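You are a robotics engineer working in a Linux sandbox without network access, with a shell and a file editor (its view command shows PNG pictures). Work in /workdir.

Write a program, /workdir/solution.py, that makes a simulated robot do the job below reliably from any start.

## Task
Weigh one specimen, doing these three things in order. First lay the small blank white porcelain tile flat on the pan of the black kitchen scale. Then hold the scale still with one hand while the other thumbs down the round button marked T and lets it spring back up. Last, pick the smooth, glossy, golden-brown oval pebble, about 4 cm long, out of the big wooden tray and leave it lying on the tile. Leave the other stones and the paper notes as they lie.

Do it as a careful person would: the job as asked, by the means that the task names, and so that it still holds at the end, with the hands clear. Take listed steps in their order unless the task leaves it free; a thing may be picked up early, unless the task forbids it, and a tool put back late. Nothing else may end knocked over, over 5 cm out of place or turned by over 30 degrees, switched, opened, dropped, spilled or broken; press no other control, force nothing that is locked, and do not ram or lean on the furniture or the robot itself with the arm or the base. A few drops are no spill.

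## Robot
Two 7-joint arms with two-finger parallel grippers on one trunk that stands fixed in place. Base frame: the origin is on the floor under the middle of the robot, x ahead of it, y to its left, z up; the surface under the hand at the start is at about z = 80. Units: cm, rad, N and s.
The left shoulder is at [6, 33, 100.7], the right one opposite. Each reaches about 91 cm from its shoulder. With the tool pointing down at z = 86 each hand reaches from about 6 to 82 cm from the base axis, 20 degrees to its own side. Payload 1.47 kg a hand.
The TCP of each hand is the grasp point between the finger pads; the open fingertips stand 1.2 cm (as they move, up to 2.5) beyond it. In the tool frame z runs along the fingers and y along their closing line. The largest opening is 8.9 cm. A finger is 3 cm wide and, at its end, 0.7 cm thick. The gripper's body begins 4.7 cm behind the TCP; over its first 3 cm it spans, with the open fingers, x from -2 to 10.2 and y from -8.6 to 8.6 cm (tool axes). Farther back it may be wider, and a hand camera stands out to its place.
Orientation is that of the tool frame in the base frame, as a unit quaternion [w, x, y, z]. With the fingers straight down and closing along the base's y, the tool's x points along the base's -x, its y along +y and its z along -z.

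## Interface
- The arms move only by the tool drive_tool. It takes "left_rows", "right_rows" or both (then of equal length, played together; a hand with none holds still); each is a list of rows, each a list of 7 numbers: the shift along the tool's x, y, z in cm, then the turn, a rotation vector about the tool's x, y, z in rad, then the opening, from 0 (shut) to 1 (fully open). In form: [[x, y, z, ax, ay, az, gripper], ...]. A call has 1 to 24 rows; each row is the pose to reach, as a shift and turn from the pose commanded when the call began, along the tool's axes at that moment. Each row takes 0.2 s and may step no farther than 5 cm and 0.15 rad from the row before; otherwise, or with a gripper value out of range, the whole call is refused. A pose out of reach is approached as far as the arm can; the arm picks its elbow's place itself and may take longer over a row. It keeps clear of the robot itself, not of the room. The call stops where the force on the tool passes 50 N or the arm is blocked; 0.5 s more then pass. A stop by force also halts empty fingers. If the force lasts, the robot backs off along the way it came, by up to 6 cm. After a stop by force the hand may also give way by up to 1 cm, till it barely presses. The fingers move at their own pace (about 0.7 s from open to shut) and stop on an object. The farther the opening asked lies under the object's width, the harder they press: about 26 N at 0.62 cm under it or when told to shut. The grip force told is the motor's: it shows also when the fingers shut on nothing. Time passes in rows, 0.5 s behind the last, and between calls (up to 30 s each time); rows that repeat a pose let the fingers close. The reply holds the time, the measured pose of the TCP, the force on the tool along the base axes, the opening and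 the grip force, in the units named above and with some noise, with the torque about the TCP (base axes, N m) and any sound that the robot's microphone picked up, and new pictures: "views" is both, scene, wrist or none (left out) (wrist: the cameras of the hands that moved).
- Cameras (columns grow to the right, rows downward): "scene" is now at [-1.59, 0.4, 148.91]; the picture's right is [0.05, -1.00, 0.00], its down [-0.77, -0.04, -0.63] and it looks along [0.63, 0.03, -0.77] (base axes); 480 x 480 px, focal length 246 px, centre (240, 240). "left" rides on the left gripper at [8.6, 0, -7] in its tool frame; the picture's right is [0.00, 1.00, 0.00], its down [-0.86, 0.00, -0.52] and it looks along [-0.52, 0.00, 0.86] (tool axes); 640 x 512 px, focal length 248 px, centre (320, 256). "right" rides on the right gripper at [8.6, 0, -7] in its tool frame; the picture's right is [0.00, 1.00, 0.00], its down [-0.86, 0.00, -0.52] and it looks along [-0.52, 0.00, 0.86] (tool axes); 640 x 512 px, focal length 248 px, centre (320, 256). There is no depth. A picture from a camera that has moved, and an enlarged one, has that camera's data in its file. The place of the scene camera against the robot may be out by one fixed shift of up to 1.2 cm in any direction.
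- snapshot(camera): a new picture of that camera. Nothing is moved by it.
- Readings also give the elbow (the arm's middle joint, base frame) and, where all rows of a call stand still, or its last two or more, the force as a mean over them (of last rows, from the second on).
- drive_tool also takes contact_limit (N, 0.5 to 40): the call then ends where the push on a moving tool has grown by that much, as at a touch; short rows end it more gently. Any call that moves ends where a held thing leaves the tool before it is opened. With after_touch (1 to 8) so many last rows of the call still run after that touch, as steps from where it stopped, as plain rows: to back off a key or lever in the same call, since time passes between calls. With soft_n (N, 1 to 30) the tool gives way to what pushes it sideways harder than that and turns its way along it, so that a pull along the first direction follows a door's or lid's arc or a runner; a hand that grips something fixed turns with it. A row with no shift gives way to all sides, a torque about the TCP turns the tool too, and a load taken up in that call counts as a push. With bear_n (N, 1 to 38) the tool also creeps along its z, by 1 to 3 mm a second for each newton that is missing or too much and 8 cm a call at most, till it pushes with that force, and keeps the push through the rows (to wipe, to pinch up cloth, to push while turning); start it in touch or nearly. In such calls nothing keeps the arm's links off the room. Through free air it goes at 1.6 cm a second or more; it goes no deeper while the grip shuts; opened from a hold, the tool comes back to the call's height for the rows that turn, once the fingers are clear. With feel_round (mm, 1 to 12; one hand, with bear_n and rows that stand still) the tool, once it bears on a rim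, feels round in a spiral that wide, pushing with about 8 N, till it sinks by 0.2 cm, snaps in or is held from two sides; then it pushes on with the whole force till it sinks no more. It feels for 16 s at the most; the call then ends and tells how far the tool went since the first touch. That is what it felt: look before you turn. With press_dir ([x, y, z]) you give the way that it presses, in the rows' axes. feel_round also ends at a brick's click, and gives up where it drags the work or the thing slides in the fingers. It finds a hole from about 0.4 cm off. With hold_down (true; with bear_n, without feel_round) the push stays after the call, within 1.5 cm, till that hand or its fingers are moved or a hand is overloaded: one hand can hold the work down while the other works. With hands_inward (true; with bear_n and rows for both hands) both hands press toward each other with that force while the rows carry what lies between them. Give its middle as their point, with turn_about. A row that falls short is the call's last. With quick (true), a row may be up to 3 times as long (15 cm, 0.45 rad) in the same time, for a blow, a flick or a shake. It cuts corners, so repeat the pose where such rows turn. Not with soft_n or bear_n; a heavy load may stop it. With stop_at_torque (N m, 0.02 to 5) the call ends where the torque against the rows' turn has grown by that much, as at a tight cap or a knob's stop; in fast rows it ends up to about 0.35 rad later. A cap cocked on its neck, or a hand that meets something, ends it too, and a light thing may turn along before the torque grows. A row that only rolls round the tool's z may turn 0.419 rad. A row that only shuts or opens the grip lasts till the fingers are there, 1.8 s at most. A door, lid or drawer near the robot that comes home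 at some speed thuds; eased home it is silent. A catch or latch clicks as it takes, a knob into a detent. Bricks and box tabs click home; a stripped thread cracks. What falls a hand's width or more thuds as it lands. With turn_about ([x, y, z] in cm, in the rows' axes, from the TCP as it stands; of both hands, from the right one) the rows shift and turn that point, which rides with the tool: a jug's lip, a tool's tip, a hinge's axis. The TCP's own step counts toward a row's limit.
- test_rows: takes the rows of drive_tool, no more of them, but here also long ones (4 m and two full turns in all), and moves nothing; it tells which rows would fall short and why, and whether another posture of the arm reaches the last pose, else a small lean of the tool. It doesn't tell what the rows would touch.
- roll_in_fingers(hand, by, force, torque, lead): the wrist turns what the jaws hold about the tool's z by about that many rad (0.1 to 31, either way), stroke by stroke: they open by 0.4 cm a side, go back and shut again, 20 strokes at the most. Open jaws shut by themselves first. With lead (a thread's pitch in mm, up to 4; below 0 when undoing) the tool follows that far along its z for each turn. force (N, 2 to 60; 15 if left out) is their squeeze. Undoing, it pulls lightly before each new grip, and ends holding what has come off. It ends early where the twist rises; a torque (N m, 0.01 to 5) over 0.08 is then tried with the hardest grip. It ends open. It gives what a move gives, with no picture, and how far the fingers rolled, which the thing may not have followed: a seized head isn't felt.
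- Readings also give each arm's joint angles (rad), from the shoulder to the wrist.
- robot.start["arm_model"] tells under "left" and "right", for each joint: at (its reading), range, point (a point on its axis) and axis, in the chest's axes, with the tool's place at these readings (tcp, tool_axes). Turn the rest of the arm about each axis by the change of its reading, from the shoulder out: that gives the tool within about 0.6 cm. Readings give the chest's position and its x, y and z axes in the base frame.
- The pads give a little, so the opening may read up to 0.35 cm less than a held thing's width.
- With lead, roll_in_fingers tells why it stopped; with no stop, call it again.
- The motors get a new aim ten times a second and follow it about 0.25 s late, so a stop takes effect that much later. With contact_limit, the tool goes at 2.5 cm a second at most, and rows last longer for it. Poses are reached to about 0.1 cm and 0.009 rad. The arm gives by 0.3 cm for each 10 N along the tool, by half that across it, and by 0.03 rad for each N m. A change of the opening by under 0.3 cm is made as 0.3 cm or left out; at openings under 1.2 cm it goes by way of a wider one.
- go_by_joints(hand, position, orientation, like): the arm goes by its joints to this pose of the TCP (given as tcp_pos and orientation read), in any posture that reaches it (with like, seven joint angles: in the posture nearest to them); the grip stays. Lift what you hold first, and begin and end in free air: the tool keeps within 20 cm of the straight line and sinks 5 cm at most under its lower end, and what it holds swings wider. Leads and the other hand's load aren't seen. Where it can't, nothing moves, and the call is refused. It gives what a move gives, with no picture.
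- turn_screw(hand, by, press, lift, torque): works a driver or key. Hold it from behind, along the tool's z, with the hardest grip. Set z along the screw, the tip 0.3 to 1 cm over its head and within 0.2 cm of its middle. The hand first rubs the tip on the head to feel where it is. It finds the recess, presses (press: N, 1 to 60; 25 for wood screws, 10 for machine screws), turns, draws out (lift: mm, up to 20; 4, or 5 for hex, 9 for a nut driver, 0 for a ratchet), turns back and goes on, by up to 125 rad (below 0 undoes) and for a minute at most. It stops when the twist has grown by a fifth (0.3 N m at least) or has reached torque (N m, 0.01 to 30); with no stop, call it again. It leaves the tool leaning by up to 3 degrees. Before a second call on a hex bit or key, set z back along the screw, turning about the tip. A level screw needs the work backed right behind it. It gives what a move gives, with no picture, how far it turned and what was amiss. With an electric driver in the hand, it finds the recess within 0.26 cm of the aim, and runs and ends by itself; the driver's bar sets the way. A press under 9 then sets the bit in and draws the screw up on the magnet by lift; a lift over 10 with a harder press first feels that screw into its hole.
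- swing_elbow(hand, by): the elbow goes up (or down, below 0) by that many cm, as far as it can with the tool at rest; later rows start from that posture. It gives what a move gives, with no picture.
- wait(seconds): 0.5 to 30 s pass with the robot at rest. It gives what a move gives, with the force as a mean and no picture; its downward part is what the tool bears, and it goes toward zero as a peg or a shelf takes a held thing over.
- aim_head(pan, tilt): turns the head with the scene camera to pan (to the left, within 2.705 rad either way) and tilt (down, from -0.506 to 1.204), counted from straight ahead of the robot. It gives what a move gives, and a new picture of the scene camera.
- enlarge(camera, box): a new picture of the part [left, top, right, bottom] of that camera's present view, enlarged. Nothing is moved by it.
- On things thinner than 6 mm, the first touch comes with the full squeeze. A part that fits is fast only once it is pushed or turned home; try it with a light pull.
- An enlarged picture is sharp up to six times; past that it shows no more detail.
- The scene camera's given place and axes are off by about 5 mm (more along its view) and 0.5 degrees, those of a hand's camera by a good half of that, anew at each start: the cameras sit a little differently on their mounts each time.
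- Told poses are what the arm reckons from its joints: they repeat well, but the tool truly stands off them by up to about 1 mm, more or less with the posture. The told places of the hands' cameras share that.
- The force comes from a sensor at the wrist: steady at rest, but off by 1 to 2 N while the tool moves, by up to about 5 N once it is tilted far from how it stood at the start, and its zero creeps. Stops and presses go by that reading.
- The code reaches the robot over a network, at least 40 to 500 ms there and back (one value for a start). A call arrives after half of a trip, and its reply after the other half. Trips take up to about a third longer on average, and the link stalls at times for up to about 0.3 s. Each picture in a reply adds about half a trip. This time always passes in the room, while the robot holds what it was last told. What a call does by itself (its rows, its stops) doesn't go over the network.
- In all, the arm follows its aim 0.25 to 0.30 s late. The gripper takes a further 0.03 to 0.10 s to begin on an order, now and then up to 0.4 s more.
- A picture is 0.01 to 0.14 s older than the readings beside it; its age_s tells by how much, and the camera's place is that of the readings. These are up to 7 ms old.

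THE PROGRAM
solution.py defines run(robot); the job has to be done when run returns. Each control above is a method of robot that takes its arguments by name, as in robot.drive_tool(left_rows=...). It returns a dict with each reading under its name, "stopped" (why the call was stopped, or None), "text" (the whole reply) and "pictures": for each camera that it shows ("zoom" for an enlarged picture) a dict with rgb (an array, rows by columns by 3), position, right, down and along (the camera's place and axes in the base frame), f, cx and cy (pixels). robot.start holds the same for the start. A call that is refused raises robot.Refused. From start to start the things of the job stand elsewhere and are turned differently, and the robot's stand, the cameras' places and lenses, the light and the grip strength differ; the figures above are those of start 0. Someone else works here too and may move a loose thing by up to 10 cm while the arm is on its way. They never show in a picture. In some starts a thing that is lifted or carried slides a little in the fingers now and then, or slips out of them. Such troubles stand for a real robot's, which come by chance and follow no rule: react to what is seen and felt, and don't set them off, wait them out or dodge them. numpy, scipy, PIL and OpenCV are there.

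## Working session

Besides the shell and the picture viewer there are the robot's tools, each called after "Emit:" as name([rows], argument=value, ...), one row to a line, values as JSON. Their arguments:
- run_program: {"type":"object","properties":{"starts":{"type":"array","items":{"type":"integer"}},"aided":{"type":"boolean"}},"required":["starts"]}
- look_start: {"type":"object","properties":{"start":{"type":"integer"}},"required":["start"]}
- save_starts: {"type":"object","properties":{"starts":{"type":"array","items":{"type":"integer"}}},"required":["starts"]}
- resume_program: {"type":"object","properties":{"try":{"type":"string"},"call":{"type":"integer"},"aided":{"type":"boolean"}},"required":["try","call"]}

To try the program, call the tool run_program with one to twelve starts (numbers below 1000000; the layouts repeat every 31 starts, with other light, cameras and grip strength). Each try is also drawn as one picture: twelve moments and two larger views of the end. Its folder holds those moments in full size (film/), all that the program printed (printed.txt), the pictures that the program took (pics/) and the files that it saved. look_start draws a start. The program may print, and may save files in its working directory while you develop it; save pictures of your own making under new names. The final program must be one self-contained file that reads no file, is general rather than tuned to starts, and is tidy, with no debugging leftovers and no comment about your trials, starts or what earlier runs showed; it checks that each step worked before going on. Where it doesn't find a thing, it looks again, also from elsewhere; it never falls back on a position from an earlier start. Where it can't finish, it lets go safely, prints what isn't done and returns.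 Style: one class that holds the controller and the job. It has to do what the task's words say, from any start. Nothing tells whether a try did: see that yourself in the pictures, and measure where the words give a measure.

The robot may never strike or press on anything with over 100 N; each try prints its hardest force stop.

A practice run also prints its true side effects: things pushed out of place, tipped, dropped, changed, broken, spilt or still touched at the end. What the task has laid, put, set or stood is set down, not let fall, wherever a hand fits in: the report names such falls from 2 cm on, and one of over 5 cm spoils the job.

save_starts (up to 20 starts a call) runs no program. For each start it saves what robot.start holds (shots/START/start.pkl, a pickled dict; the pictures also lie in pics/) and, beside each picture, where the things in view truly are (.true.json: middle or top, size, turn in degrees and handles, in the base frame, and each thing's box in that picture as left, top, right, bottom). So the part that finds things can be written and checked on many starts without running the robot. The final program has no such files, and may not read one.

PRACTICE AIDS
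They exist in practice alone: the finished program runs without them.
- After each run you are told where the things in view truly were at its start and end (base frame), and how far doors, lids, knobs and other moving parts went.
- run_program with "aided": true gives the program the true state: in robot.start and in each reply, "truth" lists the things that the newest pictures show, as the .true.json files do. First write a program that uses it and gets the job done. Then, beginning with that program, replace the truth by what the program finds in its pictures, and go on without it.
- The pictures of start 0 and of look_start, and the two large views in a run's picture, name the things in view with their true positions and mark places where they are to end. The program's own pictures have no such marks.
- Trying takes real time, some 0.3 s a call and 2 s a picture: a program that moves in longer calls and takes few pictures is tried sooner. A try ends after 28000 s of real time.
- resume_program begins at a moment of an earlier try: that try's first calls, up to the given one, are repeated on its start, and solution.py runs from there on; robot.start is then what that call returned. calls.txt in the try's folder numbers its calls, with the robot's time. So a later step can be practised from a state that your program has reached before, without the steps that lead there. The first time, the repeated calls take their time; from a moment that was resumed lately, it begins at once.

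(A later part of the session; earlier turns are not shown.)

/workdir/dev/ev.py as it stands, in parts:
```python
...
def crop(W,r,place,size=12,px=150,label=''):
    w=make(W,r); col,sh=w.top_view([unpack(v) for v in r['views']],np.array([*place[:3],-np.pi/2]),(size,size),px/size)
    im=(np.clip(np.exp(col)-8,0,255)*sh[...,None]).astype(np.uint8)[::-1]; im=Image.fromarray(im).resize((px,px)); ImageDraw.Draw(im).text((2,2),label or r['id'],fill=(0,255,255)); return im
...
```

Emit:
run_program(starts=[16,17,18,19,20], aided=false)

```text
start 16: the program ran to its end; ended at 195 s after 91 calls; force stops 0; side effects: none; picture: runs/014_start16/film.png
truly, at the start (base frame, cm): porcelain streak plate middle [39.4, 33.7, 80.3], turned -133.0 degrees; kitchen scale pan top [41.6, -23.1, 81.8], turned -128.0 degrees; kitchen scale middle [40.2, -22.0, 80.9], turned -128.0 degrees; kitchen scale tare button middle [30.0, -21.1, 81.9], slid to -0.0 (shut 0.0, open 0.2); tumbled carnelian middle [72.3, 3.1, 82.0], turned -90.0 degrees; big amethyst cluster middle [61.2, -12.3, 82.9], turned -90.0 degrees; red agate geode middle [61.5, 10.5, 81.9], turned -90.0 degrees; peach stilbite on basalt middle [61.8, 3.2, 82.0], turned -90.0 degrees; green stilbite note middle [61.2, 3.4, 80.8], its own corners [[59.0, 6.4, 80.8], [58.9, 0.6, 80.8], [64.1, 1.6, 80.8], [63.8, 5.5, 80.8]], 100% lying open; pale amethyst middle [65.9, -14.1, 82.9], turned -90.0 degrees; narrow geode half middle [62.6, 13.2, 81.7], turned -90.0 degrees; dark blue dyed geode half middle [61.1, 19.9, 81.7], turned -90.0 degrees; steel pin magnet middle [64.0, -44.0, 81.3], turned -90.0 degrees; bismuth crystal middle [62.2, -4.4, 81.6], turned -90.0 degrees; green bismuth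 note middle [62.4, -3.0, 80.8], its own corners [[60.1, -0.7, 80.9], [59.6, -4.9, 80.8], [64.8, -5.7, 80.8], [64.6, -0.3, 80.8]], 100% lying open; long dark amethyst middle [65.5, -9.1, 82.4], turned -90.0 degrees
truly, at the end (base frame, cm): porcelain streak plate middle [41.6, -23.1, 82.1], turned 165.0 degrees; kitchen scale pan top [41.6, -23.1, 81.8], turned -128.0 degrees; kitchen scale middle [40.2, -22.0, 80.9], turned -128.0 degrees; kitchen scale tare button middle [30.0, -21.1, 81.9], slid to -0.0 (shut 0.0, open 0.2); tumbled carnelian middle [41.4, -23.2, 83.5], turned -135.0 degrees; curled pink heart note middle [61.5, 35.6, 81.6], its own corners [[59.4, 36.1, 83.6], [59.4, 33.7, 80.8], [64.0, 34.4, 80.8], [64.0, 36.2, 82.8]], 62% lying open; round desert rose middle [60.5, 31.0, 82.7], turned -90.0 degrees; steel pin magnet middle [64.0, -44.0, 81.3], turned -90.0 degrees; magnifying glass middle [63.0, 55.0, 80.9], turned -82.0 degrees; gypsum fan middle [63.3, 29.4, 82.3], turned -90.0 degrees; nail brush middle [61.0, -66.0, 81.7], turned -80.0 degrees; small gypsum fan middle [64.2, 26.5, 82.0], turned -90.0 degrees; big desert rose middle [67.9, 31.4, 83.4], turned -90.0 degrees; dark blue dyed geode half middle [61.1, 19.9, 81.7], turned -90.0 degrees; teal dyed geode half middle [63.7, 22.2, 81.7], turned -90.0 degrees; trigger spray bottle middle [58.0, 78.0, 91.2], turned -90.0 degrees
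truly, parts that move: kitchen scale tare button slides from 0 (shut) to 2 (open) mm: -0 at the start, -0 to 2 on the way, -0 at the end
Done: the pebble lies on the tile, on the tared scale.

start 17: the program ran to its end; ended at 187 s after 92 calls; force stops 0; side effects: none; picture: runs/014_start17/film.png
truly, at the start (base frame, cm): porcelain streak plate middle [51.7, 34.1, 80.3], turned -70.0 degrees; kitchen scale pan top [40.6, -22.1, 81.8], turned 136.0 degrees; kitchen scale middle [41.9, -20.8, 80.9], turned 136.0 degrees; kitchen scale tare button middle [44.0, -10.8, 81.9], slid to -0.0 (shut 0.0, open 0.2); tumbled carnelian middle [72.3, 13.1, 82.0], turned -90.0 degrees; red agate geode middle [61.5, 20.5, 81.9], turned -90.0 degrees; peach stilbite on basalt middle [61.8, 13.2, 82.0], turned -90.0 degrees; narrow geode half middle [62.6, 23.2, 81.7], turned -90.0 degrees; green stilbite note middle [61.2, 13.4, 80.8], its own corners [[59.0, 16.4, 80.8], [58.9, 10.6, 80.8], [64.1, 11.7, 80.8], [63.8, 15.5, 80.8]], 100% lying open; big amethyst cluster middle [61.2, -2.3, 82.9], turned -90.0 degrees; dark blue dyed geode half middle [61.1, 29.9, 81.7], turned -90.0 degrees; pink geodes note middle [62.5, 30.3, 80.8], its own corners [[59.6, 32.6, 80.8], [60.4, 27.7, 80.8], [64.7, 27.7, 80.8], [65.5, 32.6, 80.8]], 100% lying open; pale amethyst middle [65.9, -4.1, 82.9], turned -90.0 degrees; green bismuth note middle [62.4, 7.0, 80.8], its own corners [[60.1, 9.3, 80.9], [59.6, 5.1, 80.8], [64.8, 4.3, 80.8], [64.6, 9.8, 80.8]], 100% lying open; small grey geode half middle [65.4, 26.9, 81.6], turned -90.0 degrees; bismuth crystal middle [62.2, 5.6, 81.6], turned -90.0 degrees
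truly, at the end (base frame, cm): porcelain streak plate middle [40.9, -22.3, 82.1], turned -120.0 degrees; kitchen scale pan top [40.6, -22.1, 81.8], turned 136.0 degrees; kitchen scale middle [41.9, -20.8, 80.9], turned 136.0 degrees; kitchen scale tare button middle [44.0, -10.8, 81.9], slid to -0.0 (shut 0.0, open 0.2); tumbled carnelian middle [41.0, -22.3, 83.5], turned -105.0 degrees; round desert rose middle [60.5, 41.0, 82.7], turned -90.0 degrees; curled pink heart note middle [61.5, 45.6, 81.6], its own corners [[59.4, 46.2, 83.6], [59.4, 43.7, 80.8], [64.0, 44.4, 80.8], [64.0, 46.3, 82.8]], 62% lying open; nail brush middle [61.0, -56.0, 81.7], turned -80.0 degrees; gypsum fan middle [63.3, 39.5, 82.3], turned -90.0 degrees; microfibre cloth middle [43.1, -70.1, 80.3], its own corners [[26.5, -53.1, 80.3], [26.3, -85.5, 80.4], [58.6, -86.3, 80.3], [58.8, -54.0, 80.5]], 100% lying open; dark blue dyed geode half middle [61.1, 29.9, 81.7], turned -90.0 degrees; small gypsum fan middle [64.2, 36.5, 82.0], turned -90.0 degrees; teal dyed geode half middle [63.7, 32.2, 81.7], turned -90.0 degrees; steel pin magnet middle [64.0, -34.0, 81.3], turned -90.0 degrees; pink geodes note middle [62.5, 30.3, 80.8], its own corners [[59.6, 32.6, 80.8], [60.4, 27.7, 80.8], [64.7, 27.7, 80.8], [65.5, 32.6, 80.8]], 100% lying open; big desert rose middle [67.9, 41.5, 83.4], turned -90.0 degrees
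truly, parts that move: kitchen scale tare button slides from 0 (shut) to 2 (open) mm: -0 at the start, -0 to 2 on the way, -0 at the end
Done: the pebble lies on the tile, on the tared scale.

start 18: the program ran to its end; ended at 157 s after 73 calls; force stops 0; side effects: none; picture: runs/014_start18/film.png
truly, at the start (base frame, cm): porcelain streak plate middle [44.8, 30.8, 80.3], turned 172.0 degrees; kitchen scale pan top [44.3, -9.0, 81.8], turned -178.0 degrees; kitchen scale middle [44.2, -7.2, 80.9], turned -178.0 degrees; kitchen scale tare button middle [38.4, 1.2, 81.9], slid to -0.0 (shut 0.0, open 0.2); tumbled carnelian middle [72.3, 8.1, 82.0], turned -90.0 degrees; big amethyst cluster middle [61.2, -7.3, 82.9], turned -90.0 degrees; pale amethyst middle [65.9, -9.1, 82.9], turned -90.0 degrees; long dark amethyst middle [65.5, -4.1, 82.4], turned -90.0 degrees; bismuth crystal middle [62.2, 0.6, 81.6], turned -90.0 degrees; green bismuth note middle [62.4, 2.0, 80.8], its own corners [[60.1, 4.3, 80.9], [59.6, 0.1, 80.8], [64.8, -0.7, 80.8], [64.6, 4.7, 80.8]], 100% lying open; alabaster slab middle [65.9, 2.0, 81.4], turned -90.0 degrees; peach stilbite on basalt middle [61.8, 8.2, 82.0], turned -90.0 degrees; green stilbite note middle [61.2, 8.4, 80.8], its own corners [[59.0, 11.4, 80.8], [58.9, 5.6, 80.8], [64.1, 6.6, 80.8], [63.8, 10.5, 80.8]], 100% lying open; grey and purple jasper middle [71.9, -7.9, 82.2], turned -90.0 degrees; green magnesite note middle [67.3, 3.1, 80.8], its own corners [[64.3, 5.3, 80.9], [65.0, 0.6, 80.8], [69.0, -0.2, 80.8], [69.9, 5.7, 80.8]], 100% lying open; white magnesite slab middle [68.3, 2.5, 81.5], turned -90.0 degrees
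truly, at the end (base frame, cm): porcelain streak plate middle [44.5, -9.0, 82.1], turned 135.0 degrees; kitchen scale pan top [44.3, -9.0, 81.8], turned -178.0 degrees; kitchen scale middle [44.2, -7.2, 80.9], turned -178.0 degrees; kitchen scale tare button middle [38.4, 1.2, 81.9], slid to -0.0 (shut 0.0, open 0.2); tumbled carnelian middle [44.6, -8.8, 83.5], turned -103.0 degrees; round desert rose middle [60.5, 36.0, 82.7], turned -90.0 degrees; curled pink heart note middle [61.5, 40.6, 81.6], its own corners [[59.4, 41.1, 83.6], [59.4, 38.7, 80.8], [64.0, 39.4, 80.8], [64.0, 41.2, 82.8]], 62% lying open; gypsum fan middle [63.3, 34.4, 82.3], turned -90.0 degrees; steel pin magnet middle [64.0, -39.0, 81.3], turned -90.0 degrees; nail brush middle [61.0, -61.0, 81.7], turned -80.0 degrees; magnifying glass middle [63.0, 60.0, 80.9], turned -82.0 degrees; small gypsum fan middle [64.2, 31.5, 82.0], turned -90.0 degrees; dark blue dyed geode half middle [61.1, 24.9, 81.7], turned -90.0 degrees; teal dyed geode half middle [63.7, 27.2, 81.7], turned -90.0 degrees; big desert rose middle [67.9, 36.4, 83.4], turned -90.0 degrees; microfibre cloth middle [43.0, -75.1, 80.3], its own corners [[26.5, -58.1, 80.3], [26.3, -90.5, 80.4], [58.6, -91.3, 80.3], [58.8, -59.0, 80.5]], 100% lying open
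truly, parts that move: kitchen scale tare button slides from 0 (shut) to 2 (open) mm: -0 at the start, -0 to 2 on the way, -0 at the end
Done: the pebble lies on the tile, on the tared scale.

start 19: the program ran to its end; ended at 158 s after 76 calls; force stops 0; side effects: none; picture: runs/014_start19/film.png
truly, at the start (base frame, cm): porcelain streak plate middle [32.9, 21.8, 80.3], turned -66.0 degrees; kitchen scale pan top [39.8, -9.6, 81.8], turned -168.0 degrees; kitchen scale middle [39.4, -7.8, 80.9], turned -168.0 degrees; kitchen scale tare button middle [32.3, -0.5, 81.9], slid to -0.0 (shut 0.0, open 0.2); tumbled carnelian middle [72.3, 13.1, 82.0], turned -90.0 degrees; big amethyst cluster middle [61.2, -2.3, 82.9], turned -90.0 degrees; pale amethyst middle [65.9, -4.1, 82.9], turned -90.0 degrees; steel pin magnet middle [64.0, -34.0, 81.3], turned -90.0 degrees; long dark amethyst middle [65.5, 0.9, 82.4], turned -90.0 degrees; peach stilbite on basalt middle [61.8, 13.2, 82.0], turned -90.0 degrees; red agate geode middle [61.5, 20.5, 81.9], turned -90.0 degrees; green stilbite note middle [61.2, 13.4, 80.8], its own corners [[59.0, 16.4, 80.8], [58.9, 10.6, 80.8], [64.1, 11.6, 80.8], [63.8, 15.5, 80.8]], 100% lying open; bismuth crystal middle [62.2, 5.6, 81.6], turned -90.0 degrees; narrow geode half middle [62.6, 23.2, 81.7], turned -90.0 degrees; green bismuth note middle [62.4, 7.0, 80.8], its own corners [[60.1, 9.3, 80.9], [59.6, 5.1, 80.8], [64.8, 4.3, 80.8], [64.6, 9.7, 80.8]], 100% lying open; dark blue dyed geode half middle [61.1, 29.9, 81.7], turned -90.0 degrees
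truly, at the end (base frame, cm): porcelain streak plate middle [39.7, -9.5, 82.1], turned -90.0 degrees; kitchen scale pan top [39.8, -9.6, 81.8], turned -168.0 degrees; kitchen scale middle [39.4, -7.8, 80.9], turned -168.0 degrees; kitchen scale tare button middle [32.3, -0.5, 81.9], slid to -0.0 (shut 0.0, open 0.2); tumbled carnelian middle [39.8, -9.5, 83.5], turned -134.0 degrees; round desert rose middle [60.5, 41.0, 82.7], turned -90.0 degrees; curled pink heart note middle [61.5, 45.6, 81.6], its own corners [[59.4, 46.1, 83.6], [59.4, 43.7, 80.8], [64.0, 44.4, 80.8], [64.0, 46.2, 82.8]], 62% lying open; nail brush middle [61.0, -56.0, 81.7], turned -80.0 degrees; gypsum fan middle [63.4, 39.4, 82.3], turned -90.0 degrees; microfibre cloth middle [43.0, -70.1, 80.3], its own corners [[26.5, -53.1, 80.3], [26.3, -85.5, 80.4], [58.6, -86.3, 80.3], [58.8, -54.0, 80.5]], 100% lying open; dark blue dyed geode half middle [61.1, 29.9, 81.7], turned -90.0 degrees; small gypsum fan middle [64.3, 36.5, 82.0], turned -90.0 degrees; teal dyed geode half middle [63.7, 32.2, 81.7], turned -90.0 degrees; steel pin magnet middle [64.0, -34.0, 81.3], turned -90.0 degrees; pink geodes note middle [62.5, 30.3, 80.8], its own corners [[59.6, 32.6, 80.8], [60.4, 27.7, 80.8], [64.7, 27.7, 80.8], [65.5, 32.6, 80.8]], 100% lying open; big desert rose middle [67.9, 41.4, 83.4], turned -90.0 degrees
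truly, parts that move: kitchen scale tare button slides from 0 (shut) to 2 (open) mm: -0 at the start, -0 to 2 on the way, -0 at the end
Done: the pebble lies on the tile, on the tared scale.

start 20: the program ran to its end; ended at 156 s after 75 calls; force stops 0; side effects: none; picture: runs/014_start20/film.png
truly, at the start (base frame, cm): porcelain streak plate middle [41.8, 6.8, 80.3], turned 175.0 degrees; kitchen scale pan top [40.0, -31.9, 81.8], turned -173.0 degrees; kitchen scale middle [39.8, -30.1, 80.9], turned -173.0 degrees; kitchen scale tare button middle [33.3, -22.2, 81.9], slid to -0.0 (shut 0.0, open 0.2); tumbled carnelian middle [72.3, 3.1, 82.0], turned -90.0 degrees; steel pin magnet middle [64.0, -44.0, 81.3], turned -90.0 degrees; big amethyst cluster middle [61.2, -12.3, 82.9], turned -90.0 degrees; pale amethyst middle [65.9, -14.1, 82.9], turned -90.0 degrees; long dark amethyst middle [65.5, -9.1, 82.4], turned -90.0 degrees; bismuth crystal middle [62.2, -4.4, 81.6], turned -90.0 degrees; grey and purple jasper middle [71.9, -12.9, 82.2], turned -90.0 degrees; green bismuth note middle [62.4, -3.0, 80.8], its own corners [[60.1, -0.7, 80.9], [59.6, -4.9, 80.8], [64.8, -5.7, 80.8], [64.6, -0.3, 80.8]], 100% lying open; alabaster slab middle [65.9, -3.0, 81.4], turned -90.0 degrees; field-found quartz middle [79.6, -35.4, 81.8], turned -90.0 degrees; peach stilbite on basalt middle [61.8, 3.2, 82.0], turned -90.0 degrees; red agate geode middle [61.5, 10.5, 81.9], turned -90.0 degrees
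truly, at the end (base frame, cm): porcelain streak plate middle [40.3, -31.9, 82.1], turned 135.0 degrees; kitchen scale pan top [40.0, -31.9, 81.8], turned -173.0 degrees; kitchen scale middle [39.8, -30.1, 80.9], turned -173.0 degrees; kitchen scale tare button middle [33.3, -22.2, 81.9], slid to -0.0 (shut 0.0, open 0.2); tumbled carnelian middle [40.3, -31.7, 83.5], turned -133.0 degrees; curled pink heart note middle [61.5, 35.6, 81.6], its own corners [[59.4, 36.1, 83.6], [59.4, 33.7, 80.8], [64.0, 34.4, 80.8], [64.0, 36.2, 82.8]], 62% lying open; round desert rose middle [60.5, 31.0, 82.7], turned -90.0 degrees; magnifying glass middle [63.0, 55.0, 80.9], turned -82.0 degrees; gypsum fan middle [63.3, 29.4, 82.3], turned -90.0 degrees; nail brush middle [61.0, -66.0, 81.7], turned -80.0 degrees; small gypsum fan middle [64.2, 26.5, 82.0], turned -90.0 degrees; big desert rose middle [67.9, 31.4, 83.4], turned -90.0 degrees; dark blue dyed geode half middle [61.1, 19.9, 81.7], turned -90.0 degrees; teal dyed geode half middle [63.7, 22.2, 81.7], turned -90.0 degrees; trigger spray bottle middle [58.0, 78.0, 91.2], turned -90.0 degrees; pink geodes note middle [62.5, 20.3, 80.8], its own corners [[59.6, 22.6, 80.8], [60.4, 17.7, 80.8], [64.7, 17.7, 80.8], [65.5, 22.6, 80.8]], 100% lying open
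truly, parts that move: kitchen scale tare button slides from 0 (shut) to 2 (open) mm: -0 at the start, -0 to 2 on the way, -0 at the end; spray bottle trigger turns from 0 (shut) to 20 (open) degrees: -0 at the start, -0 to -0 on the way, -0 at the end
Done: the pebble lies on the tile, on the tared scale.
```

```bash
cd /workdir; cat > dev/fin.py <<'E'
import sys, glob, json, os
from PIL import Image, ImageDraw
rows=[]
for d in sys.argv[1:]:
    d=glob.glob('runs/'+d)[0]
    P=[p for p in sorted(glob.glob(d+'/pics/*.png')) if p.endswith(('left.png','right.png'))][4:]
    rows.append((d,P))
n=max(len(p) for _,p in rows); w,h=128,110; per=12
lines=[(d,P[i:i+per]) for d,P in rows for i in range(0,len(P),per)]
M=Image.new('RGB',(w*per,h*len(lines)))
for r,(d,P) in enumerate(lines):
    for c,p in enumerate(P):
        im=Image.open(p).convert('RGB').crop((150,90,490,382)).resize((w,h),Image.LANCZOS)
        ImageDraw.Draw(im).text((2,1),d.split('start')[1]+':'+os.path.basename(p)[:5],fill=(0,255,255)); M.paste(im,(c*w,r*h))
M.save('dev/m.png')
E
python3 dev/fin.py 014_start16 014_start17 014_start18 014_start19 014_start20
```

```text
(no output)
```

View /workdir/dev/m.png

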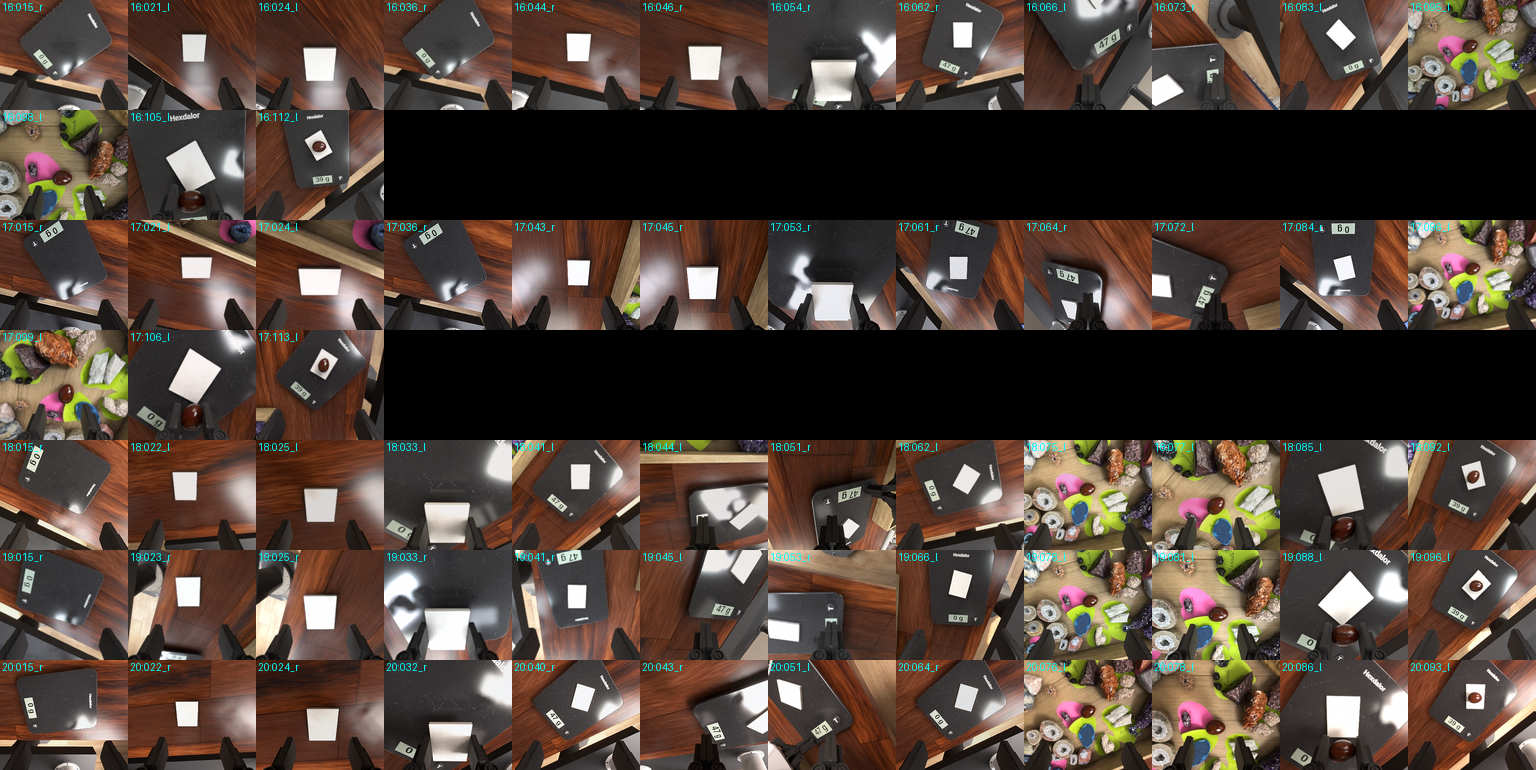

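```bash
cd /workdir && cmp solution.py dev/final_v1.py && echo same && ls runs | tail -8 && for s in 16 17; do echo == $s; cat runs/014_start$s/printed.txt; head -c 3500 runs/014_start$s/calls.txt; done
```

```text
same
012_start7
013_start15
013_start36
014_start16
014_start17
014_start18
014_start19
014_start20
== 16
Done: the pebble lies on the tile, on the tared scale.
1 0.1 s snapshot
2 0.7 s snapshot
3 4.8 s drive_tool
4 8.8 s drive_tool
5 12.8 s drive_tool
6 16.8 s drive_tool
7 18.1 s aim_head
8 18.5 s snapshot
9 18.9 s enlarge
10 19.2 s enlarge
11 24.4 s drive_tool
12 24.7 s snapshot
13 29.1 s drive_tool
14 29.3 s snapshot
15 29.7 s enlarge
16 30.1 s enlarge
17 33.9 s drive_tool
18 34.2 s snapshot
19 36.7 s drive_tool
20 36.9 s snapshot
21 41.1 s drive_tool
22 42.9 s drive_tool
23 44.5 s drive_tool
24 46.3 s drive_tool
25 48.5 s drive_tool
26 50.5 s drive_tool
27 53.7 s drive_tool
28 56.1 s drive_tool
29 56.4 s snapshot
30 61.1 s drive_tool
31 61.3 s snapshot
32 61.7 s enlarge
33 62.1 s enlarge
34 68.2 s drive_tool
35 68.5 s snapshot
36 71.1 s drive_tool
37 71.3 s snapshot
38 75.6 s drive_tool
39 77.6 s drive_tool
40 79.2 s drive_tool
41 80.9 s drive_tool
42 84.9 s drive_tool
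43 85.2 s snapshot
44 88.4 s drive_tool
45 91.4 s drive_tool
46 93.1 s drive_tool
47 95.1 s drive_tool
48 97.2 s drive_tool
49 97.4 s snapshot
50 102.9 s drive_tool
51 107.3 s drive_tool
52 107.5 s snapshot
53 111.0 s drive_tool
54 114.0 s drive_tool
55 115.6 s drive_tool
56 120.2 s drive_tool
57 120.4 s snapshot
58 123.9 s drive_tool
59 127.4 s drive_tool
60 128.9 s drive_tool
61 131.3 s drive_tool
62 133.7 s drive_tool
63 138.5 s drive_tool
64 141.1 s drive_tool
65 141.4 s snapshot
66 148.5 s drive_tool
67 148.7 s snapshot
68 149.1 s enlarge
69 149.5 s enlarge
70 150.4 s snapshot
71 150.8 s enlarge
72 151.2 s enlarge
73 151.6 s enlarge
74 152.0 s enlarge
75 156.6 s drive_tool
76 156.9 s snapshot
77 160.0 s drive_tool
78 160.2 s snapshot
79 165.0 s drive_tool
80 166.9 s drive_tool
81 168.5 s drive_tool
82 170.3 s drive_tool
83 174.7 s drive_tool
84 174.9 s snapshot
85 178.9 s drive_tool
86 181.7 s drive_tool
87 183.5 s drive_tool
88 185.5 s drive_tool
89 187.3 s drive_tool
90 187.5 s snapshot
91 195.1 s drive_tool
== 17
Done: the pebble lies on the tile, on the tared scale.
1 0.1 s snapshot
2 0.4 s snapshot
3 4.4 s drive_tool
4 8.2 s drive_tool
5 12.1 s drive_tool
6 15.9 s drive_tool
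7 17.1 s aim_head
8 17.2 s snapshot
9 17.4 s enlarge
10 17.6 s enlarge
11 22.8 s drive_tool
12 22.9 s snapshot
13 27.4 s drive_tool
14 27.6 s snapshot
15 27.8 s enlarge
16 27.9 s enlarge
17 31.7 s drive_tool
18 31.8 s snapshot
19 34.0 s drive_tool
20 34.1 s snapshot
21 38.4 s drive_tool
22 40.2 s drive_tool
23 41.7 s drive_tool
24 43.3 s drive_tool
25 46.0 s drive_tool
26 47.8 s drive_tool
27 50.9 s drive_tool
28 53.2 s drive_tool
29 53.3 s snapshot
30 57.8 s drive_tool
31 57.9 s snapshot
32 58.1 s enlarge
33 58.2 s enlarge
34 64.6 s drive_tool
35 64.7 s snapshot
36 67.0 s drive_tool
37 67.1 s snapshot
38 71.2 s drive_tool
39 73.1 s drive_tool
40 74.5 s drive_tool
41 76.2 s drive_tool
42 80.4 s drive_tool
43 80.6 s snapshot
44 83.7 s drive_tool
45 86.4 s drive_tool
46 88.1 s drive_tool
47 89.9 s drive_tool
48 91.8 s drive_tool
49 92.0 s snapshot
50 97.4 s drive_tool
51 97.5 s snapshot
52 100.7 s drive_tool
53 103.7 s drive_tool
54 105.2 s drive_tool
55 109.5 s drive_tool
56 113.7 s drive_tool
57 113.8 s snapshot
58 117.1 s drive_tool
59 120.5 s drive_tool
60 121.9 s drive_tool
61 124.2 s drive_tool
62 126.4 s drive_tool
63 130.7 s drive_tool
64 135.0 s drive_tool
65 137.2 s drive_tool
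66 137.3 s snapshot
67 142.8 s drive_tool
68 142.9 s snapshot
69 143.1 s enlarge
70 143.3 s enlarge
71 144.1 s snapshot
72 144.3 s enlarge
73 144.5 s enlarge
74 144.7 s enlarge
75 144.8 s enlarge
76 149.3 s drive_tool
77 149.4 s snapshot
78 153.4 s drive_tool
79 153.5 s snapshot
80 158.0 s drive_tool
81 159.9 s drive_tool
82 161.3 s drive_tool
83 163.1 s drive_tool
84 167.6 s drive_tool
85 167.7 s snapshot
86 171.2 s drive_tool
87 174.1 s drive_tool
88 175.8 s drive_tool
89 177.6 s drive_tool
90 179.3 s drive_tool
91 179.4 s snapshot
92 186.8 s drive_tool
```

Emit:
run_program(starts=[21,22,23,24,25], aided=false)

```text
start 21: the program ran to its end; ended at 152 s after 75 calls; force stops 0; side effects: none; picture: runs/015_start21/film.png
truly, at the start (base frame, cm): porcelain streak plate middle [42.0, 29.5, 80.3], turned 168.0 degrees; kitchen scale pan top [34.3, -7.9, 81.8], turned -157.0 degrees; kitchen scale middle [33.6, -6.2, 80.9], turned -157.0 degrees; kitchen scale tare button middle [25.1, -0.5, 81.9], slid to -0.0 (shut 0.0, open 0.2); tumbled carnelian middle [67.3, 8.1, 82.0], turned -90.0 degrees; dark blue dyed geode half middle [56.1, 24.9, 81.7], turned -90.0 degrees; narrow geode half middle [57.6, 18.2, 81.7], turned -90.0 degrees; red agate geode middle [56.5, 15.5, 81.9], turned -90.0 degrees; pink geodes note middle [57.5, 25.3, 80.8], its own corners [[54.6, 27.6, 80.8], [55.4, 22.7, 80.8], [59.7, 22.7, 80.8], [60.5, 27.6, 80.8]], 100% lying open; teal dyed geode half middle [58.7, 27.2, 81.7], turned -90.0 degrees; round desert rose middle [55.5, 36.0, 82.7], turned -90.0 degrees; small grey geode half middle [60.4, 21.9, 81.6], turned -90.0 degrees; big amethyst cluster middle [56.2, -7.3, 82.9], turned -90.0 degrees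; wide pink geode half middle [62.2, 18.1, 82.2], turned -90.0 degrees; peach stilbite on basalt middle [56.8, 8.2, 82.0], turned -90.0 degrees; small gypsum fan middle [59.2, 31.5, 82.0], turned -90.0 degrees
truly, at the end (base frame, cm): porcelain streak plate middle [34.5, -7.6, 82.1], turned 120.0 degrees; kitchen scale pan top [34.3, -7.9, 81.8], turned -157.0 degrees; kitchen scale middle [33.6, -6.2, 80.9], turned -157.0 degrees; kitchen scale tare button middle [25.1, -0.5, 81.9], slid to -0.0 (shut 0.0, open 0.2); tumbled carnelian middle [34.4, -7.6, 83.5], turned -90.0 degrees; round desert rose middle [55.5, 36.0, 82.7], turned -90.0 degrees; curled pink heart note middle [56.5, 40.6, 81.6], its own corners [[54.4, 41.1, 83.6], [54.4, 38.7, 80.8], [59.0, 39.4, 80.8], [59.0, 41.2, 82.8]], 62% lying open; steel pin magnet middle [59.0, -39.0, 81.3], turned -90.0 degrees; gypsum fan middle [58.3, 34.4, 82.3], turned -90.0 degrees; nail brush middle [56.0, -61.0, 81.7], turned -80.0 degrees; magnifying glass middle [58.0, 60.0, 80.9], turned -82.0 degrees; small gypsum fan middle [59.2, 31.5, 82.0], turned -90.0 degrees; big desert rose middle [62.9, 36.4, 83.4], turned -90.0 degrees; dark blue dyed geode half middle [56.1, 24.9, 81.7], turned -90.0 degrees; teal dyed geode half middle [58.7, 27.2, 81.7], turned -90.0 degrees; pink geodes note middle [57.5, 25.3, 80.8], its own corners [[54.6, 27.6, 80.8], [55.4, 22.7, 80.8], [59.7, 22.7, 80.8], [60.5, 27.6, 80.8]], 100% lying open
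truly, parts that move: kitchen scale tare button slides from 0 (shut) to 2 (open) mm: -0 at the start, -0 to 2 on the way, -0 at the end
Done: the pebble lies on the tile, on the tared scale.

start 22: the program ran to its end; ended at 164 s after 74 calls; force stops 0; side effects: none; picture: runs/015_start22/film.png
truly, at the start (base frame, cm): porcelain streak plate middle [41.7, 6.6, 80.3], turned 164.0 degrees; kitchen scale pan top [36.4, -28.8, 81.8], turned 160.0 degrees; kitchen scale middle [37.0, -27.1, 80.9], turned 160.0 degrees; kitchen scale tare button middle [34.8, -17.1, 81.9], slid to -0.0 (shut 0.0, open 0.2); tumbled carnelian middle [72.3, 8.1, 82.0], turned -90.0 degrees; peach stilbite on basalt middle [61.8, 8.2, 82.0], turned -90.0 degrees; green stilbite note middle [61.2, 8.4, 80.8], its own corners [[59.0, 11.4, 80.8], [58.9, 5.6, 80.8], [64.1, 6.7, 80.8], [63.8, 10.5, 80.8]], 100% lying open; red agate geode middle [61.5, 15.5, 81.9], turned -90.0 degrees; bismuth crystal middle [62.2, 0.6, 81.6], turned -90.0 degrees; green bismuth note middle [62.4, 2.0, 80.8], its own corners [[60.1, 4.3, 80.9], [59.6, 0.1, 80.8], [64.8, -0.7, 80.8], [64.6, 4.8, 80.8]], 100% lying open; narrow geode half middle [62.6, 18.2, 81.7], turned -90.0 degrees; alabaster slab middle [65.9, 2.0, 81.4], turned -90.0 degrees; big amethyst cluster middle [61.2, -7.3, 82.9], turned -90.0 degrees; blue agate slice middle [66.4, 11.5, 81.1], turned -90.0 degrees; wide pink geode half middle [67.2, 18.1, 82.2], turned -90.0 degrees; long dark amethyst middle [65.5, -4.1, 82.4], turned -90.0 degrees
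truly, at the end (base frame, cm): porcelain streak plate middle [36.4, -28.9, 82.1], turned 135.0 degrees; kitchen scale pan top [36.4, -28.8, 81.8], turned 160.0 degrees; kitchen scale middle [37.0, -27.1, 80.9], turned 160.0 degrees; kitchen scale tare button middle [34.8, -17.1, 81.9], slid to -0.0 (shut 0.0, open 0.2); tumbled carnelian middle [36.5, -29.0, 83.5], turned -135.0 degrees; round desert rose middle [60.5, 36.0, 82.7], turned -90.0 degrees; curled pink heart note middle [61.5, 40.6, 81.6], its own corners [[59.4, 41.2, 83.6], [59.4, 38.7, 80.8], [64.0, 39.4, 80.8], [64.0, 41.3, 82.8]], 62% lying open; steel pin magnet middle [64.0, -39.0, 81.3], turned -90.0 degrees; gypsum fan middle [63.3, 34.5, 82.3], turned -90.0 degrees; nail brush middle [61.0, -61.0, 81.7], turned -80.0 degrees; magnifying glass middle [63.0, 60.0, 80.9], turned -82.0 degrees; small gypsum fan middle [64.2, 31.5, 82.0], turned -90.0 degrees; dark blue dyed geode half middle [61.1, 24.9, 81.7], turned -90.0 degrees; teal dyed geode half middle [63.7, 27.2, 81.7], turned -90.0 degrees; big desert rose middle [67.9, 36.5, 83.4], turned -90.0 degrees; microfibre cloth middle [43.1, -75.1, 80.3], its own corners [[26.5, -58.1, 80.3], [26.3, -90.5, 80.4], [58.6, -91.3, 80.3], [58.8, -59.0, 80.5]], 100% lying open
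truly, parts that move: kitchen scale tare button slides from 0 (shut) to 2 (open) mm: -0 at the start, -0 to 2 on the way, -0 at the end
Done: the pebble lies on the tile, on the tared scale.

start 23: the program ran to its end; ended at 157 s after 78 calls; force stops 0; side effects: none; picture: runs/015_start23/film.png
truly, at the start (base frame, cm): porcelain streak plate middle [37.8, 21.8, 80.3], turned 102.0 degrees; kitchen scale pan top [40.7, -22.9, 81.8], turned -49.0 degrees; kitchen scale middle [39.3, -24.1, 80.9], turned -49.0 degrees; kitchen scale tare button middle [36.3, -33.9, 81.9], slid to -0.0 (shut 0.0, open 0.2); tumbled carnelian middle [72.3, 3.1, 82.0], turned -90.0 degrees; red agate geode middle [61.5, 10.5, 81.9], turned -90.0 degrees; narrow geode half middle [62.6, 13.2, 81.7], turned -90.0 degrees; peach stilbite on basalt middle [61.8, 3.2, 82.0], turned -90.0 degrees; dark blue dyed geode half middle [61.1, 19.9, 81.7], turned -90.0 degrees; green stilbite note middle [61.2, 3.4, 80.8], its own corners [[59.0, 6.4, 80.8], [58.9, 0.6, 80.8], [64.1, 1.6, 80.8], [63.8, 5.5, 80.8]], 100% lying open; pink geodes note middle [62.5, 20.3, 80.8], its own corners [[59.6, 22.6, 80.8], [60.4, 17.7, 80.8], [64.7, 17.7, 80.8], [65.5, 22.6, 80.8]], 100% lying open; small grey geode half middle [65.4, 16.9, 81.6], turned -90.0 degrees; wide pink geode half middle [67.2, 13.1, 82.2], turned -90.0 degrees; teal dyed geode half middle [63.7, 22.2, 81.7], turned -90.0 degrees; blue agate slice middle [66.4, 6.5, 81.1], turned -90.0 degrees; green bismuth note middle [62.4, -3.0, 80.8], its own corners [[60.1, -0.7, 80.9], [59.6, -4.9, 80.8], [64.8, -5.7, 80.8], [64.6, -0.3, 80.8]], 100% lying open
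truly, at the end (base frame, cm): porcelain streak plate middle [40.8, -23.2, 82.1], turned 60.0 degrees; kitchen scale pan top [40.7, -22.9, 81.8], turned -49.0 degrees; kitchen scale middle [39.3, -24.1, 80.9], turned -49.0 degrees; kitchen scale tare button middle [36.3, -33.9, 81.9], slid to -0.0 (shut 0.0, open 0.2); tumbled carnelian middle [40.7, -23.3, 83.5], turned -137.0 degrees; curled pink heart note middle [61.5, 35.6, 81.6], its own corners [[59.4, 36.1, 83.6], [59.4, 33.7, 80.8], [64.0, 34.4, 80.8], [64.0, 36.2, 82.8]], 62% lying open; round desert rose middle [60.5, 31.0, 82.7], turned -90.0 degrees; steel pin magnet middle [64.0, -44.0, 81.3], turned -90.0 degrees; magnifying glass middle [63.0, 55.0, 80.9], turned -82.0 degrees; gypsum fan middle [63.3, 29.4, 82.3], turned -90.0 degrees; nail brush middle [61.0, -66.0, 81.7], turned -80.0 degrees; small gypsum fan middle [64.2, 26.5, 82.0], turned -90.0 degrees; big desert rose middle [67.9, 31.4, 83.4], turned -90.0 degrees; dark blue dyed geode half middle [61.1, 19.9, 81.7], turned -90.0 degrees; teal dyed geode half middle [63.7, 22.2, 81.7], turned -90.0 degrees; trigger spray bottle middle [58.0, 78.0, 91.2], turned -90.0 degrees
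truly, parts that move: kitchen scale tare button slides from 0 (shut) to 2 (open) mm: -0 at the start, -0 to 2 on the way, -0 at the end
Done: the pebble lies on the tile, on the tared scale.

start 24: the program ran to its end; ended at 191 s after 91 calls; force stops 0; side effects: none; picture: runs/015_start24/film.png
truly, at the start (base frame, cm): porcelain streak plate middle [43.0, 13.8, 80.3], turned 178.0 degrees; kitchen scale pan top [42.5, -34.5, 81.8], turned 125.0 degrees; kitchen scale middle [44.0, -33.5, 80.9], turned 125.0 degrees; kitchen scale tare button middle [47.9, -24.1, 81.9], slid to -0.0 (shut 0.0, open 0.2); tumbled carnelian middle [72.3, 3.1, 82.0], turned -90.0 degrees; peach stilbite on basalt middle [61.8, 3.2, 82.0], turned -90.0 degrees; green stilbite note middle [61.2, 3.4, 80.8], its own corners [[59.0, 6.4, 80.8], [58.9, 0.6, 80.8], [64.1, 1.7, 80.8], [63.8, 5.5, 80.8]], 100% lying open; bismuth crystal middle [62.2, -4.4, 81.6], turned -90.0 degrees; green bismuth note middle [62.4, -3.0, 80.8], its own corners [[60.1, -0.7, 80.9], [59.6, -4.9, 80.8], [64.8, -5.7, 80.8], [64.6, -0.2, 80.8]], 100% lying open; red agate geode middle [61.5, 10.5, 81.9], turned -90.0 degrees; big amethyst cluster middle [61.2, -12.3, 82.9], turned -90.0 degrees; steel pin magnet middle [64.0, -44.0, 81.3], turned -90.0 degrees; narrow geode half middle [62.6, 13.2, 81.7], turned -90.0 degrees; alabaster slab middle [65.9, -3.0, 81.4], turned -90.0 degrees; long dark amethyst middle [65.5, -9.1, 82.4], turned -90.0 degrees; blue agate slice middle [66.4, 6.5, 81.1], turned -90.0 degrees
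truly, at the end (base frame, cm): porcelain streak plate middle [42.7, -34.5, 82.1], turned 120.0 degrees; kitchen scale pan top [42.5, -34.5, 81.8], turned 125.0 degrees; kitchen scale middle [44.0, -33.5, 80.9], turned 125.0 degrees; kitchen scale tare button middle [47.9, -24.1, 81.9], slid to -0.0 (shut 0.0, open 0.2); tumbled carnelian middle [42.8, -34.7, 83.5], turned -90.0 degrees; curled pink heart note middle [61.5, 35.6, 81.6], its own corners [[59.4, 36.2, 83.6], [59.4, 33.7, 80.8], [64.0, 34.4, 80.8], [64.0, 36.3, 82.8]], 62% lying open; round desert rose middle [60.5, 31.0, 82.7], turned -90.0 degrees; steel pin magnet middle [64.0, -44.0, 81.3], turned -90.0 degrees; magnifying glass middle [63.0, 55.0, 80.9], turned -82.0 degrees; gypsum fan middle [63.3, 29.5, 82.3], turned -90.0 degrees; nail brush middle [61.0, -66.0, 81.7], turned -80.0 degrees; small gypsum fan middle [64.2, 26.5, 82.0], turned -90.0 degrees; big desert rose middle [67.9, 31.5, 83.4], turned -90.0 degrees; dark blue dyed geode half middle [61.1, 19.9, 81.7], turned -90.0 degrees; teal dyed geode half middle [63.7, 22.2, 81.7], turned -90.0 degrees; trigger spray bottle middle [58.0, 78.0, 91.2], turned -90.0 degrees
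truly, parts that move: kitchen scale tare button slides from 0 (shut) to 2 (open) mm: -0 at the start, -0 to 2 on the way, -0 at the end; spray bottle trigger turns from 0 (shut) to 20 (open) degrees: -0 at the start, -0 to -0 on the way, -0 at the end
Done: the pebble lies on the tile, on the tared scale.

start 25: the program ran to its end; ended at 148 s after 76 calls; force stops 0; side effects: none; picture: runs/015_start25/film.png
truly, at the start (base frame, cm): porcelain streak plate middle [41.5, 33.8, 80.3], turned -55.0 degrees; kitchen scale pan top [39.9, -19.9, 81.8], turned 113.0 degrees; kitchen scale middle [41.6, -19.2, 80.9], turned 113.0 degrees; kitchen scale tare button middle [47.4, -10.8, 81.9], slid to -0.0 (shut 0.0, open 0.2); tumbled carnelian middle [72.3, 3.1, 82.0], turned -90.0 degrees; big amethyst cluster middle [61.2, -12.3, 82.9], turned -90.0 degrees; pale amethyst middle [65.9, -14.1, 82.9], turned -90.0 degrees; long dark amethyst middle [65.5, -9.1, 82.4], turned -90.0 degrees; bismuth crystal middle [62.2, -4.4, 81.6], turned -90.0 degrees; steel pin magnet middle [64.0, -44.0, 81.3], turned -90.0 degrees; red agate geode middle [61.5, 10.5, 81.9], turned -90.0 degrees; green bismuth note middle [62.4, -3.0, 80.8], its own corners [[60.1, -0.7, 80.9], [59.6, -4.9, 80.8], [64.8, -5.7, 80.8], [64.6, -0.3, 80.8]], 100% lying open; peach stilbite on basalt middle [61.8, 3.2, 82.0], turned -90.0 degrees; narrow geode half middle [62.6, 13.2, 81.7], turned -90.0 degrees; dark blue dyed geode half middle [61.1, 19.9, 81.7], turned -90.0 degrees; green stilbite note middle [61.2, 3.4, 80.8], its own corners [[59.0, 6.4, 80.8], [58.9, 0.6, 80.8], [64.1, 1.6, 80.8], [63.8, 5.5, 80.8]], 100% lying open
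truly, at the end (base frame, cm): porcelain streak plate middle [40.2, -19.7, 82.1], turned -104.0 degrees; kitchen scale pan top [39.9, -19.9, 81.8], turned 113.0 degrees; kitchen scale middle [41.6, -19.2, 80.9], turned 113.0 degrees; kitchen scale tare button middle [47.4, -10.8, 81.9], slid to -0.0 (shut 0.0, open 0.2); tumbled carnelian middle [40.1, -19.8, 83.5], turned -135.0 degrees; curled pink heart note middle [61.5, 35.6, 81.6], its own corners [[59.4, 36.1, 83.6], [59.4, 33.7, 80.8], [64.0, 34.4, 80.8], [64.0, 36.2, 82.8]], 62% lying open; round desert rose middle [60.5, 31.0, 82.7], turned -90.0 degrees; steel pin magnet middle [64.0, -44.0, 81.3], turned -90.0 degrees; magnifying glass middle [63.0, 55.0, 80.9], turned -82.0 degrees; gypsum fan middle [63.3, 29.4, 82.3], turned -90.0 degrees; nail brush middle [61.0, -66.0, 81.7], turned -80.0 degrees; small gypsum fan middle [64.2, 26.5, 82.0], turned -90.0 degrees; big desert rose middle [67.9, 31.4, 83.4], turned -90.0 degrees; dark blue dyed geode half middle [61.1, 19.9, 81.7], turned -90.0 degrees; teal dyed geode half middle [63.7, 22.2, 81.7], turned -90.0 degrees; trigger spray bottle middle [58.0, 78.0, 91.2], turned -90.0 degrees
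truly, parts that move: kitchen scale tare button slides from 0 (shut) to 2 (open) mm: -0 at the start, -0 to 2 on the way, -0 at the end
Done: the pebble lies on the tile, on the tared scale.
```

```bash
cd /workdir && cmp solution.py dev/final_v1.py && echo same && cat dev/fin.py && python3 dev/fin.py 015_start21 015_start22 015_start23 015_start24 015_start25 && ls runs/015_start24 runs/015_start24/film && cat runs/015_start24/calls.txt | tr '\n' ';'
```

```text
same
import sys, glob, json, os
from PIL import Image, ImageDraw
rows=[]
for d in sys.argv[1:]:
    d=glob.glob('runs/'+d)[0]
    P=[p for p in sorted(glob.glob(d+'/pics/*.png')) if p.endswith(('left.png','right.png'))][4:]
    rows.append((d,P))
n=max(len(p) for _,p in rows); w,h=128,110; per=12
lines=[(d,P[i:i+per]) for d,P in rows for i in range(0,len(P),per)]
M=Image.new('RGB',(w*per,h*len(lines)))
for r,(d,P) in enumerate(lines):
    for c,p in enumerate(P):
        im=Image.open(p).convert('RGB').crop((150,90,490,382)).resize((w,h),Image.LANCZOS)
        ImageDraw.Draw(im).text((2,1),d.split('start')[1]+':'+os.path.basename(p)[:5],fill=(0,255,255)); M.paste(im,(c*w,r*h))
M.save('dev/m.png')
runs/015_start24:
calls.txt
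film
film.png
pics
printed.txt
solution.py

runs/015_start24/film:
00_0s.png
01_17s.png
02_23s.png
03_42s.png
04_57s.png
05_76s.png
06_91s.png
07_110s.png
08_134s.png
09_152s.png
10_171s.png
11_191s.png
1 0.3 s snapshot;2 0.8 s snapshot;3 5.0 s drive_tool;4 8.9 s drive_tool;5 12.3 s drive_tool;6 15.7 s drive_tool;7 17.1 s aim_head;8 17.4 s snapshot;9 17.8 s enlarge;10 18.0 s enlarge;11 23.0 s drive_tool;12 23.2 s snapshot;13 27.5 s drive_tool;14 27.8 s snapshot;15 28.1 s enlarge;16 28.4 s enlarge;17 34.5 s drive_tool;18 34.7 s snapshot;19 37.2 s drive_tool;20 37.4 s snapshot;21 41.7 s drive_tool;22 43.7 s drive_tool;23 46.5 s drive_tool;24 48.4 s drive_tool;25 52.2 s drive_tool;26 52.4 s snapshot;27 56.9 s drive_tool;28 57.1 s snapshot;29 57.5 s enlarge;30 57.8 s enlarge;31 64.0 s drive_tool;32 64.2 s snapshot;33 66.7 s drive_tool;34 66.9 s snapshot;35 71.1 s drive_tool;36 72.9 s drive_tool;37 74.4 s drive_tool;38 76.2 s drive_tool;39 80.7 s drive_tool;40 80.9 s snapshot;41 84.0 s drive_tool;42 86.9 s drive_tool;43 88.7 s drive_tool;44 90.6 s drive_tool;45 92.6 s drive_tool;46 92.8 s snapshot;47 97.7 s drive_tool;48 97.9 s snapshot;49 101.2 s drive_tool;50 104.1 s drive_tool;51 105.6 s drive_tool;52 109.8 s drive_tool;53 113.8 s drive_tool;54 114.0 s snapshot;55 117.3 s drive_tool;56 120.7 s drive_tool;57 122.2 s drive_tool;58 124.6 s drive_tool;59 127.1 s drive_tool;60 130.5 s drive_tool;61 133.7 s drive_tool;62 136.0 s drive_tool;63 136.2 s snapshot;64 140.6 s drive_tool;65 140.8 s snapshot;66 141.1 s enlarge;67 141.4 s enlarge;68 142.3 s snapshot;69 142.6 s enlarge;70 142.9 s enlarge;71 143.2 s enlarge;72 143.5 s enlarge;73 148.3 s drive_tool;74 148.5 s snapshot;75 152.2 s drive_tool;76 152.3 s snapshot;77 157.3 s drive_tool;78 159.2 s drive_tool;79 160.8 s drive_tool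;80 162.6 s drive_tool;81 167.1 s drive_tool;82 167.3 s snapshot;83 171.2 s drive_tool;84 174.3 s drive_tool;85 176.0 s drive_tool;86 178.0 s drive_tool;87 181.2 s drive_tool;88 184.3 s drive_tool;89 186.2 s drive_tool;90 186.4 s snapshot;91 191.3 s drive_tool;
```

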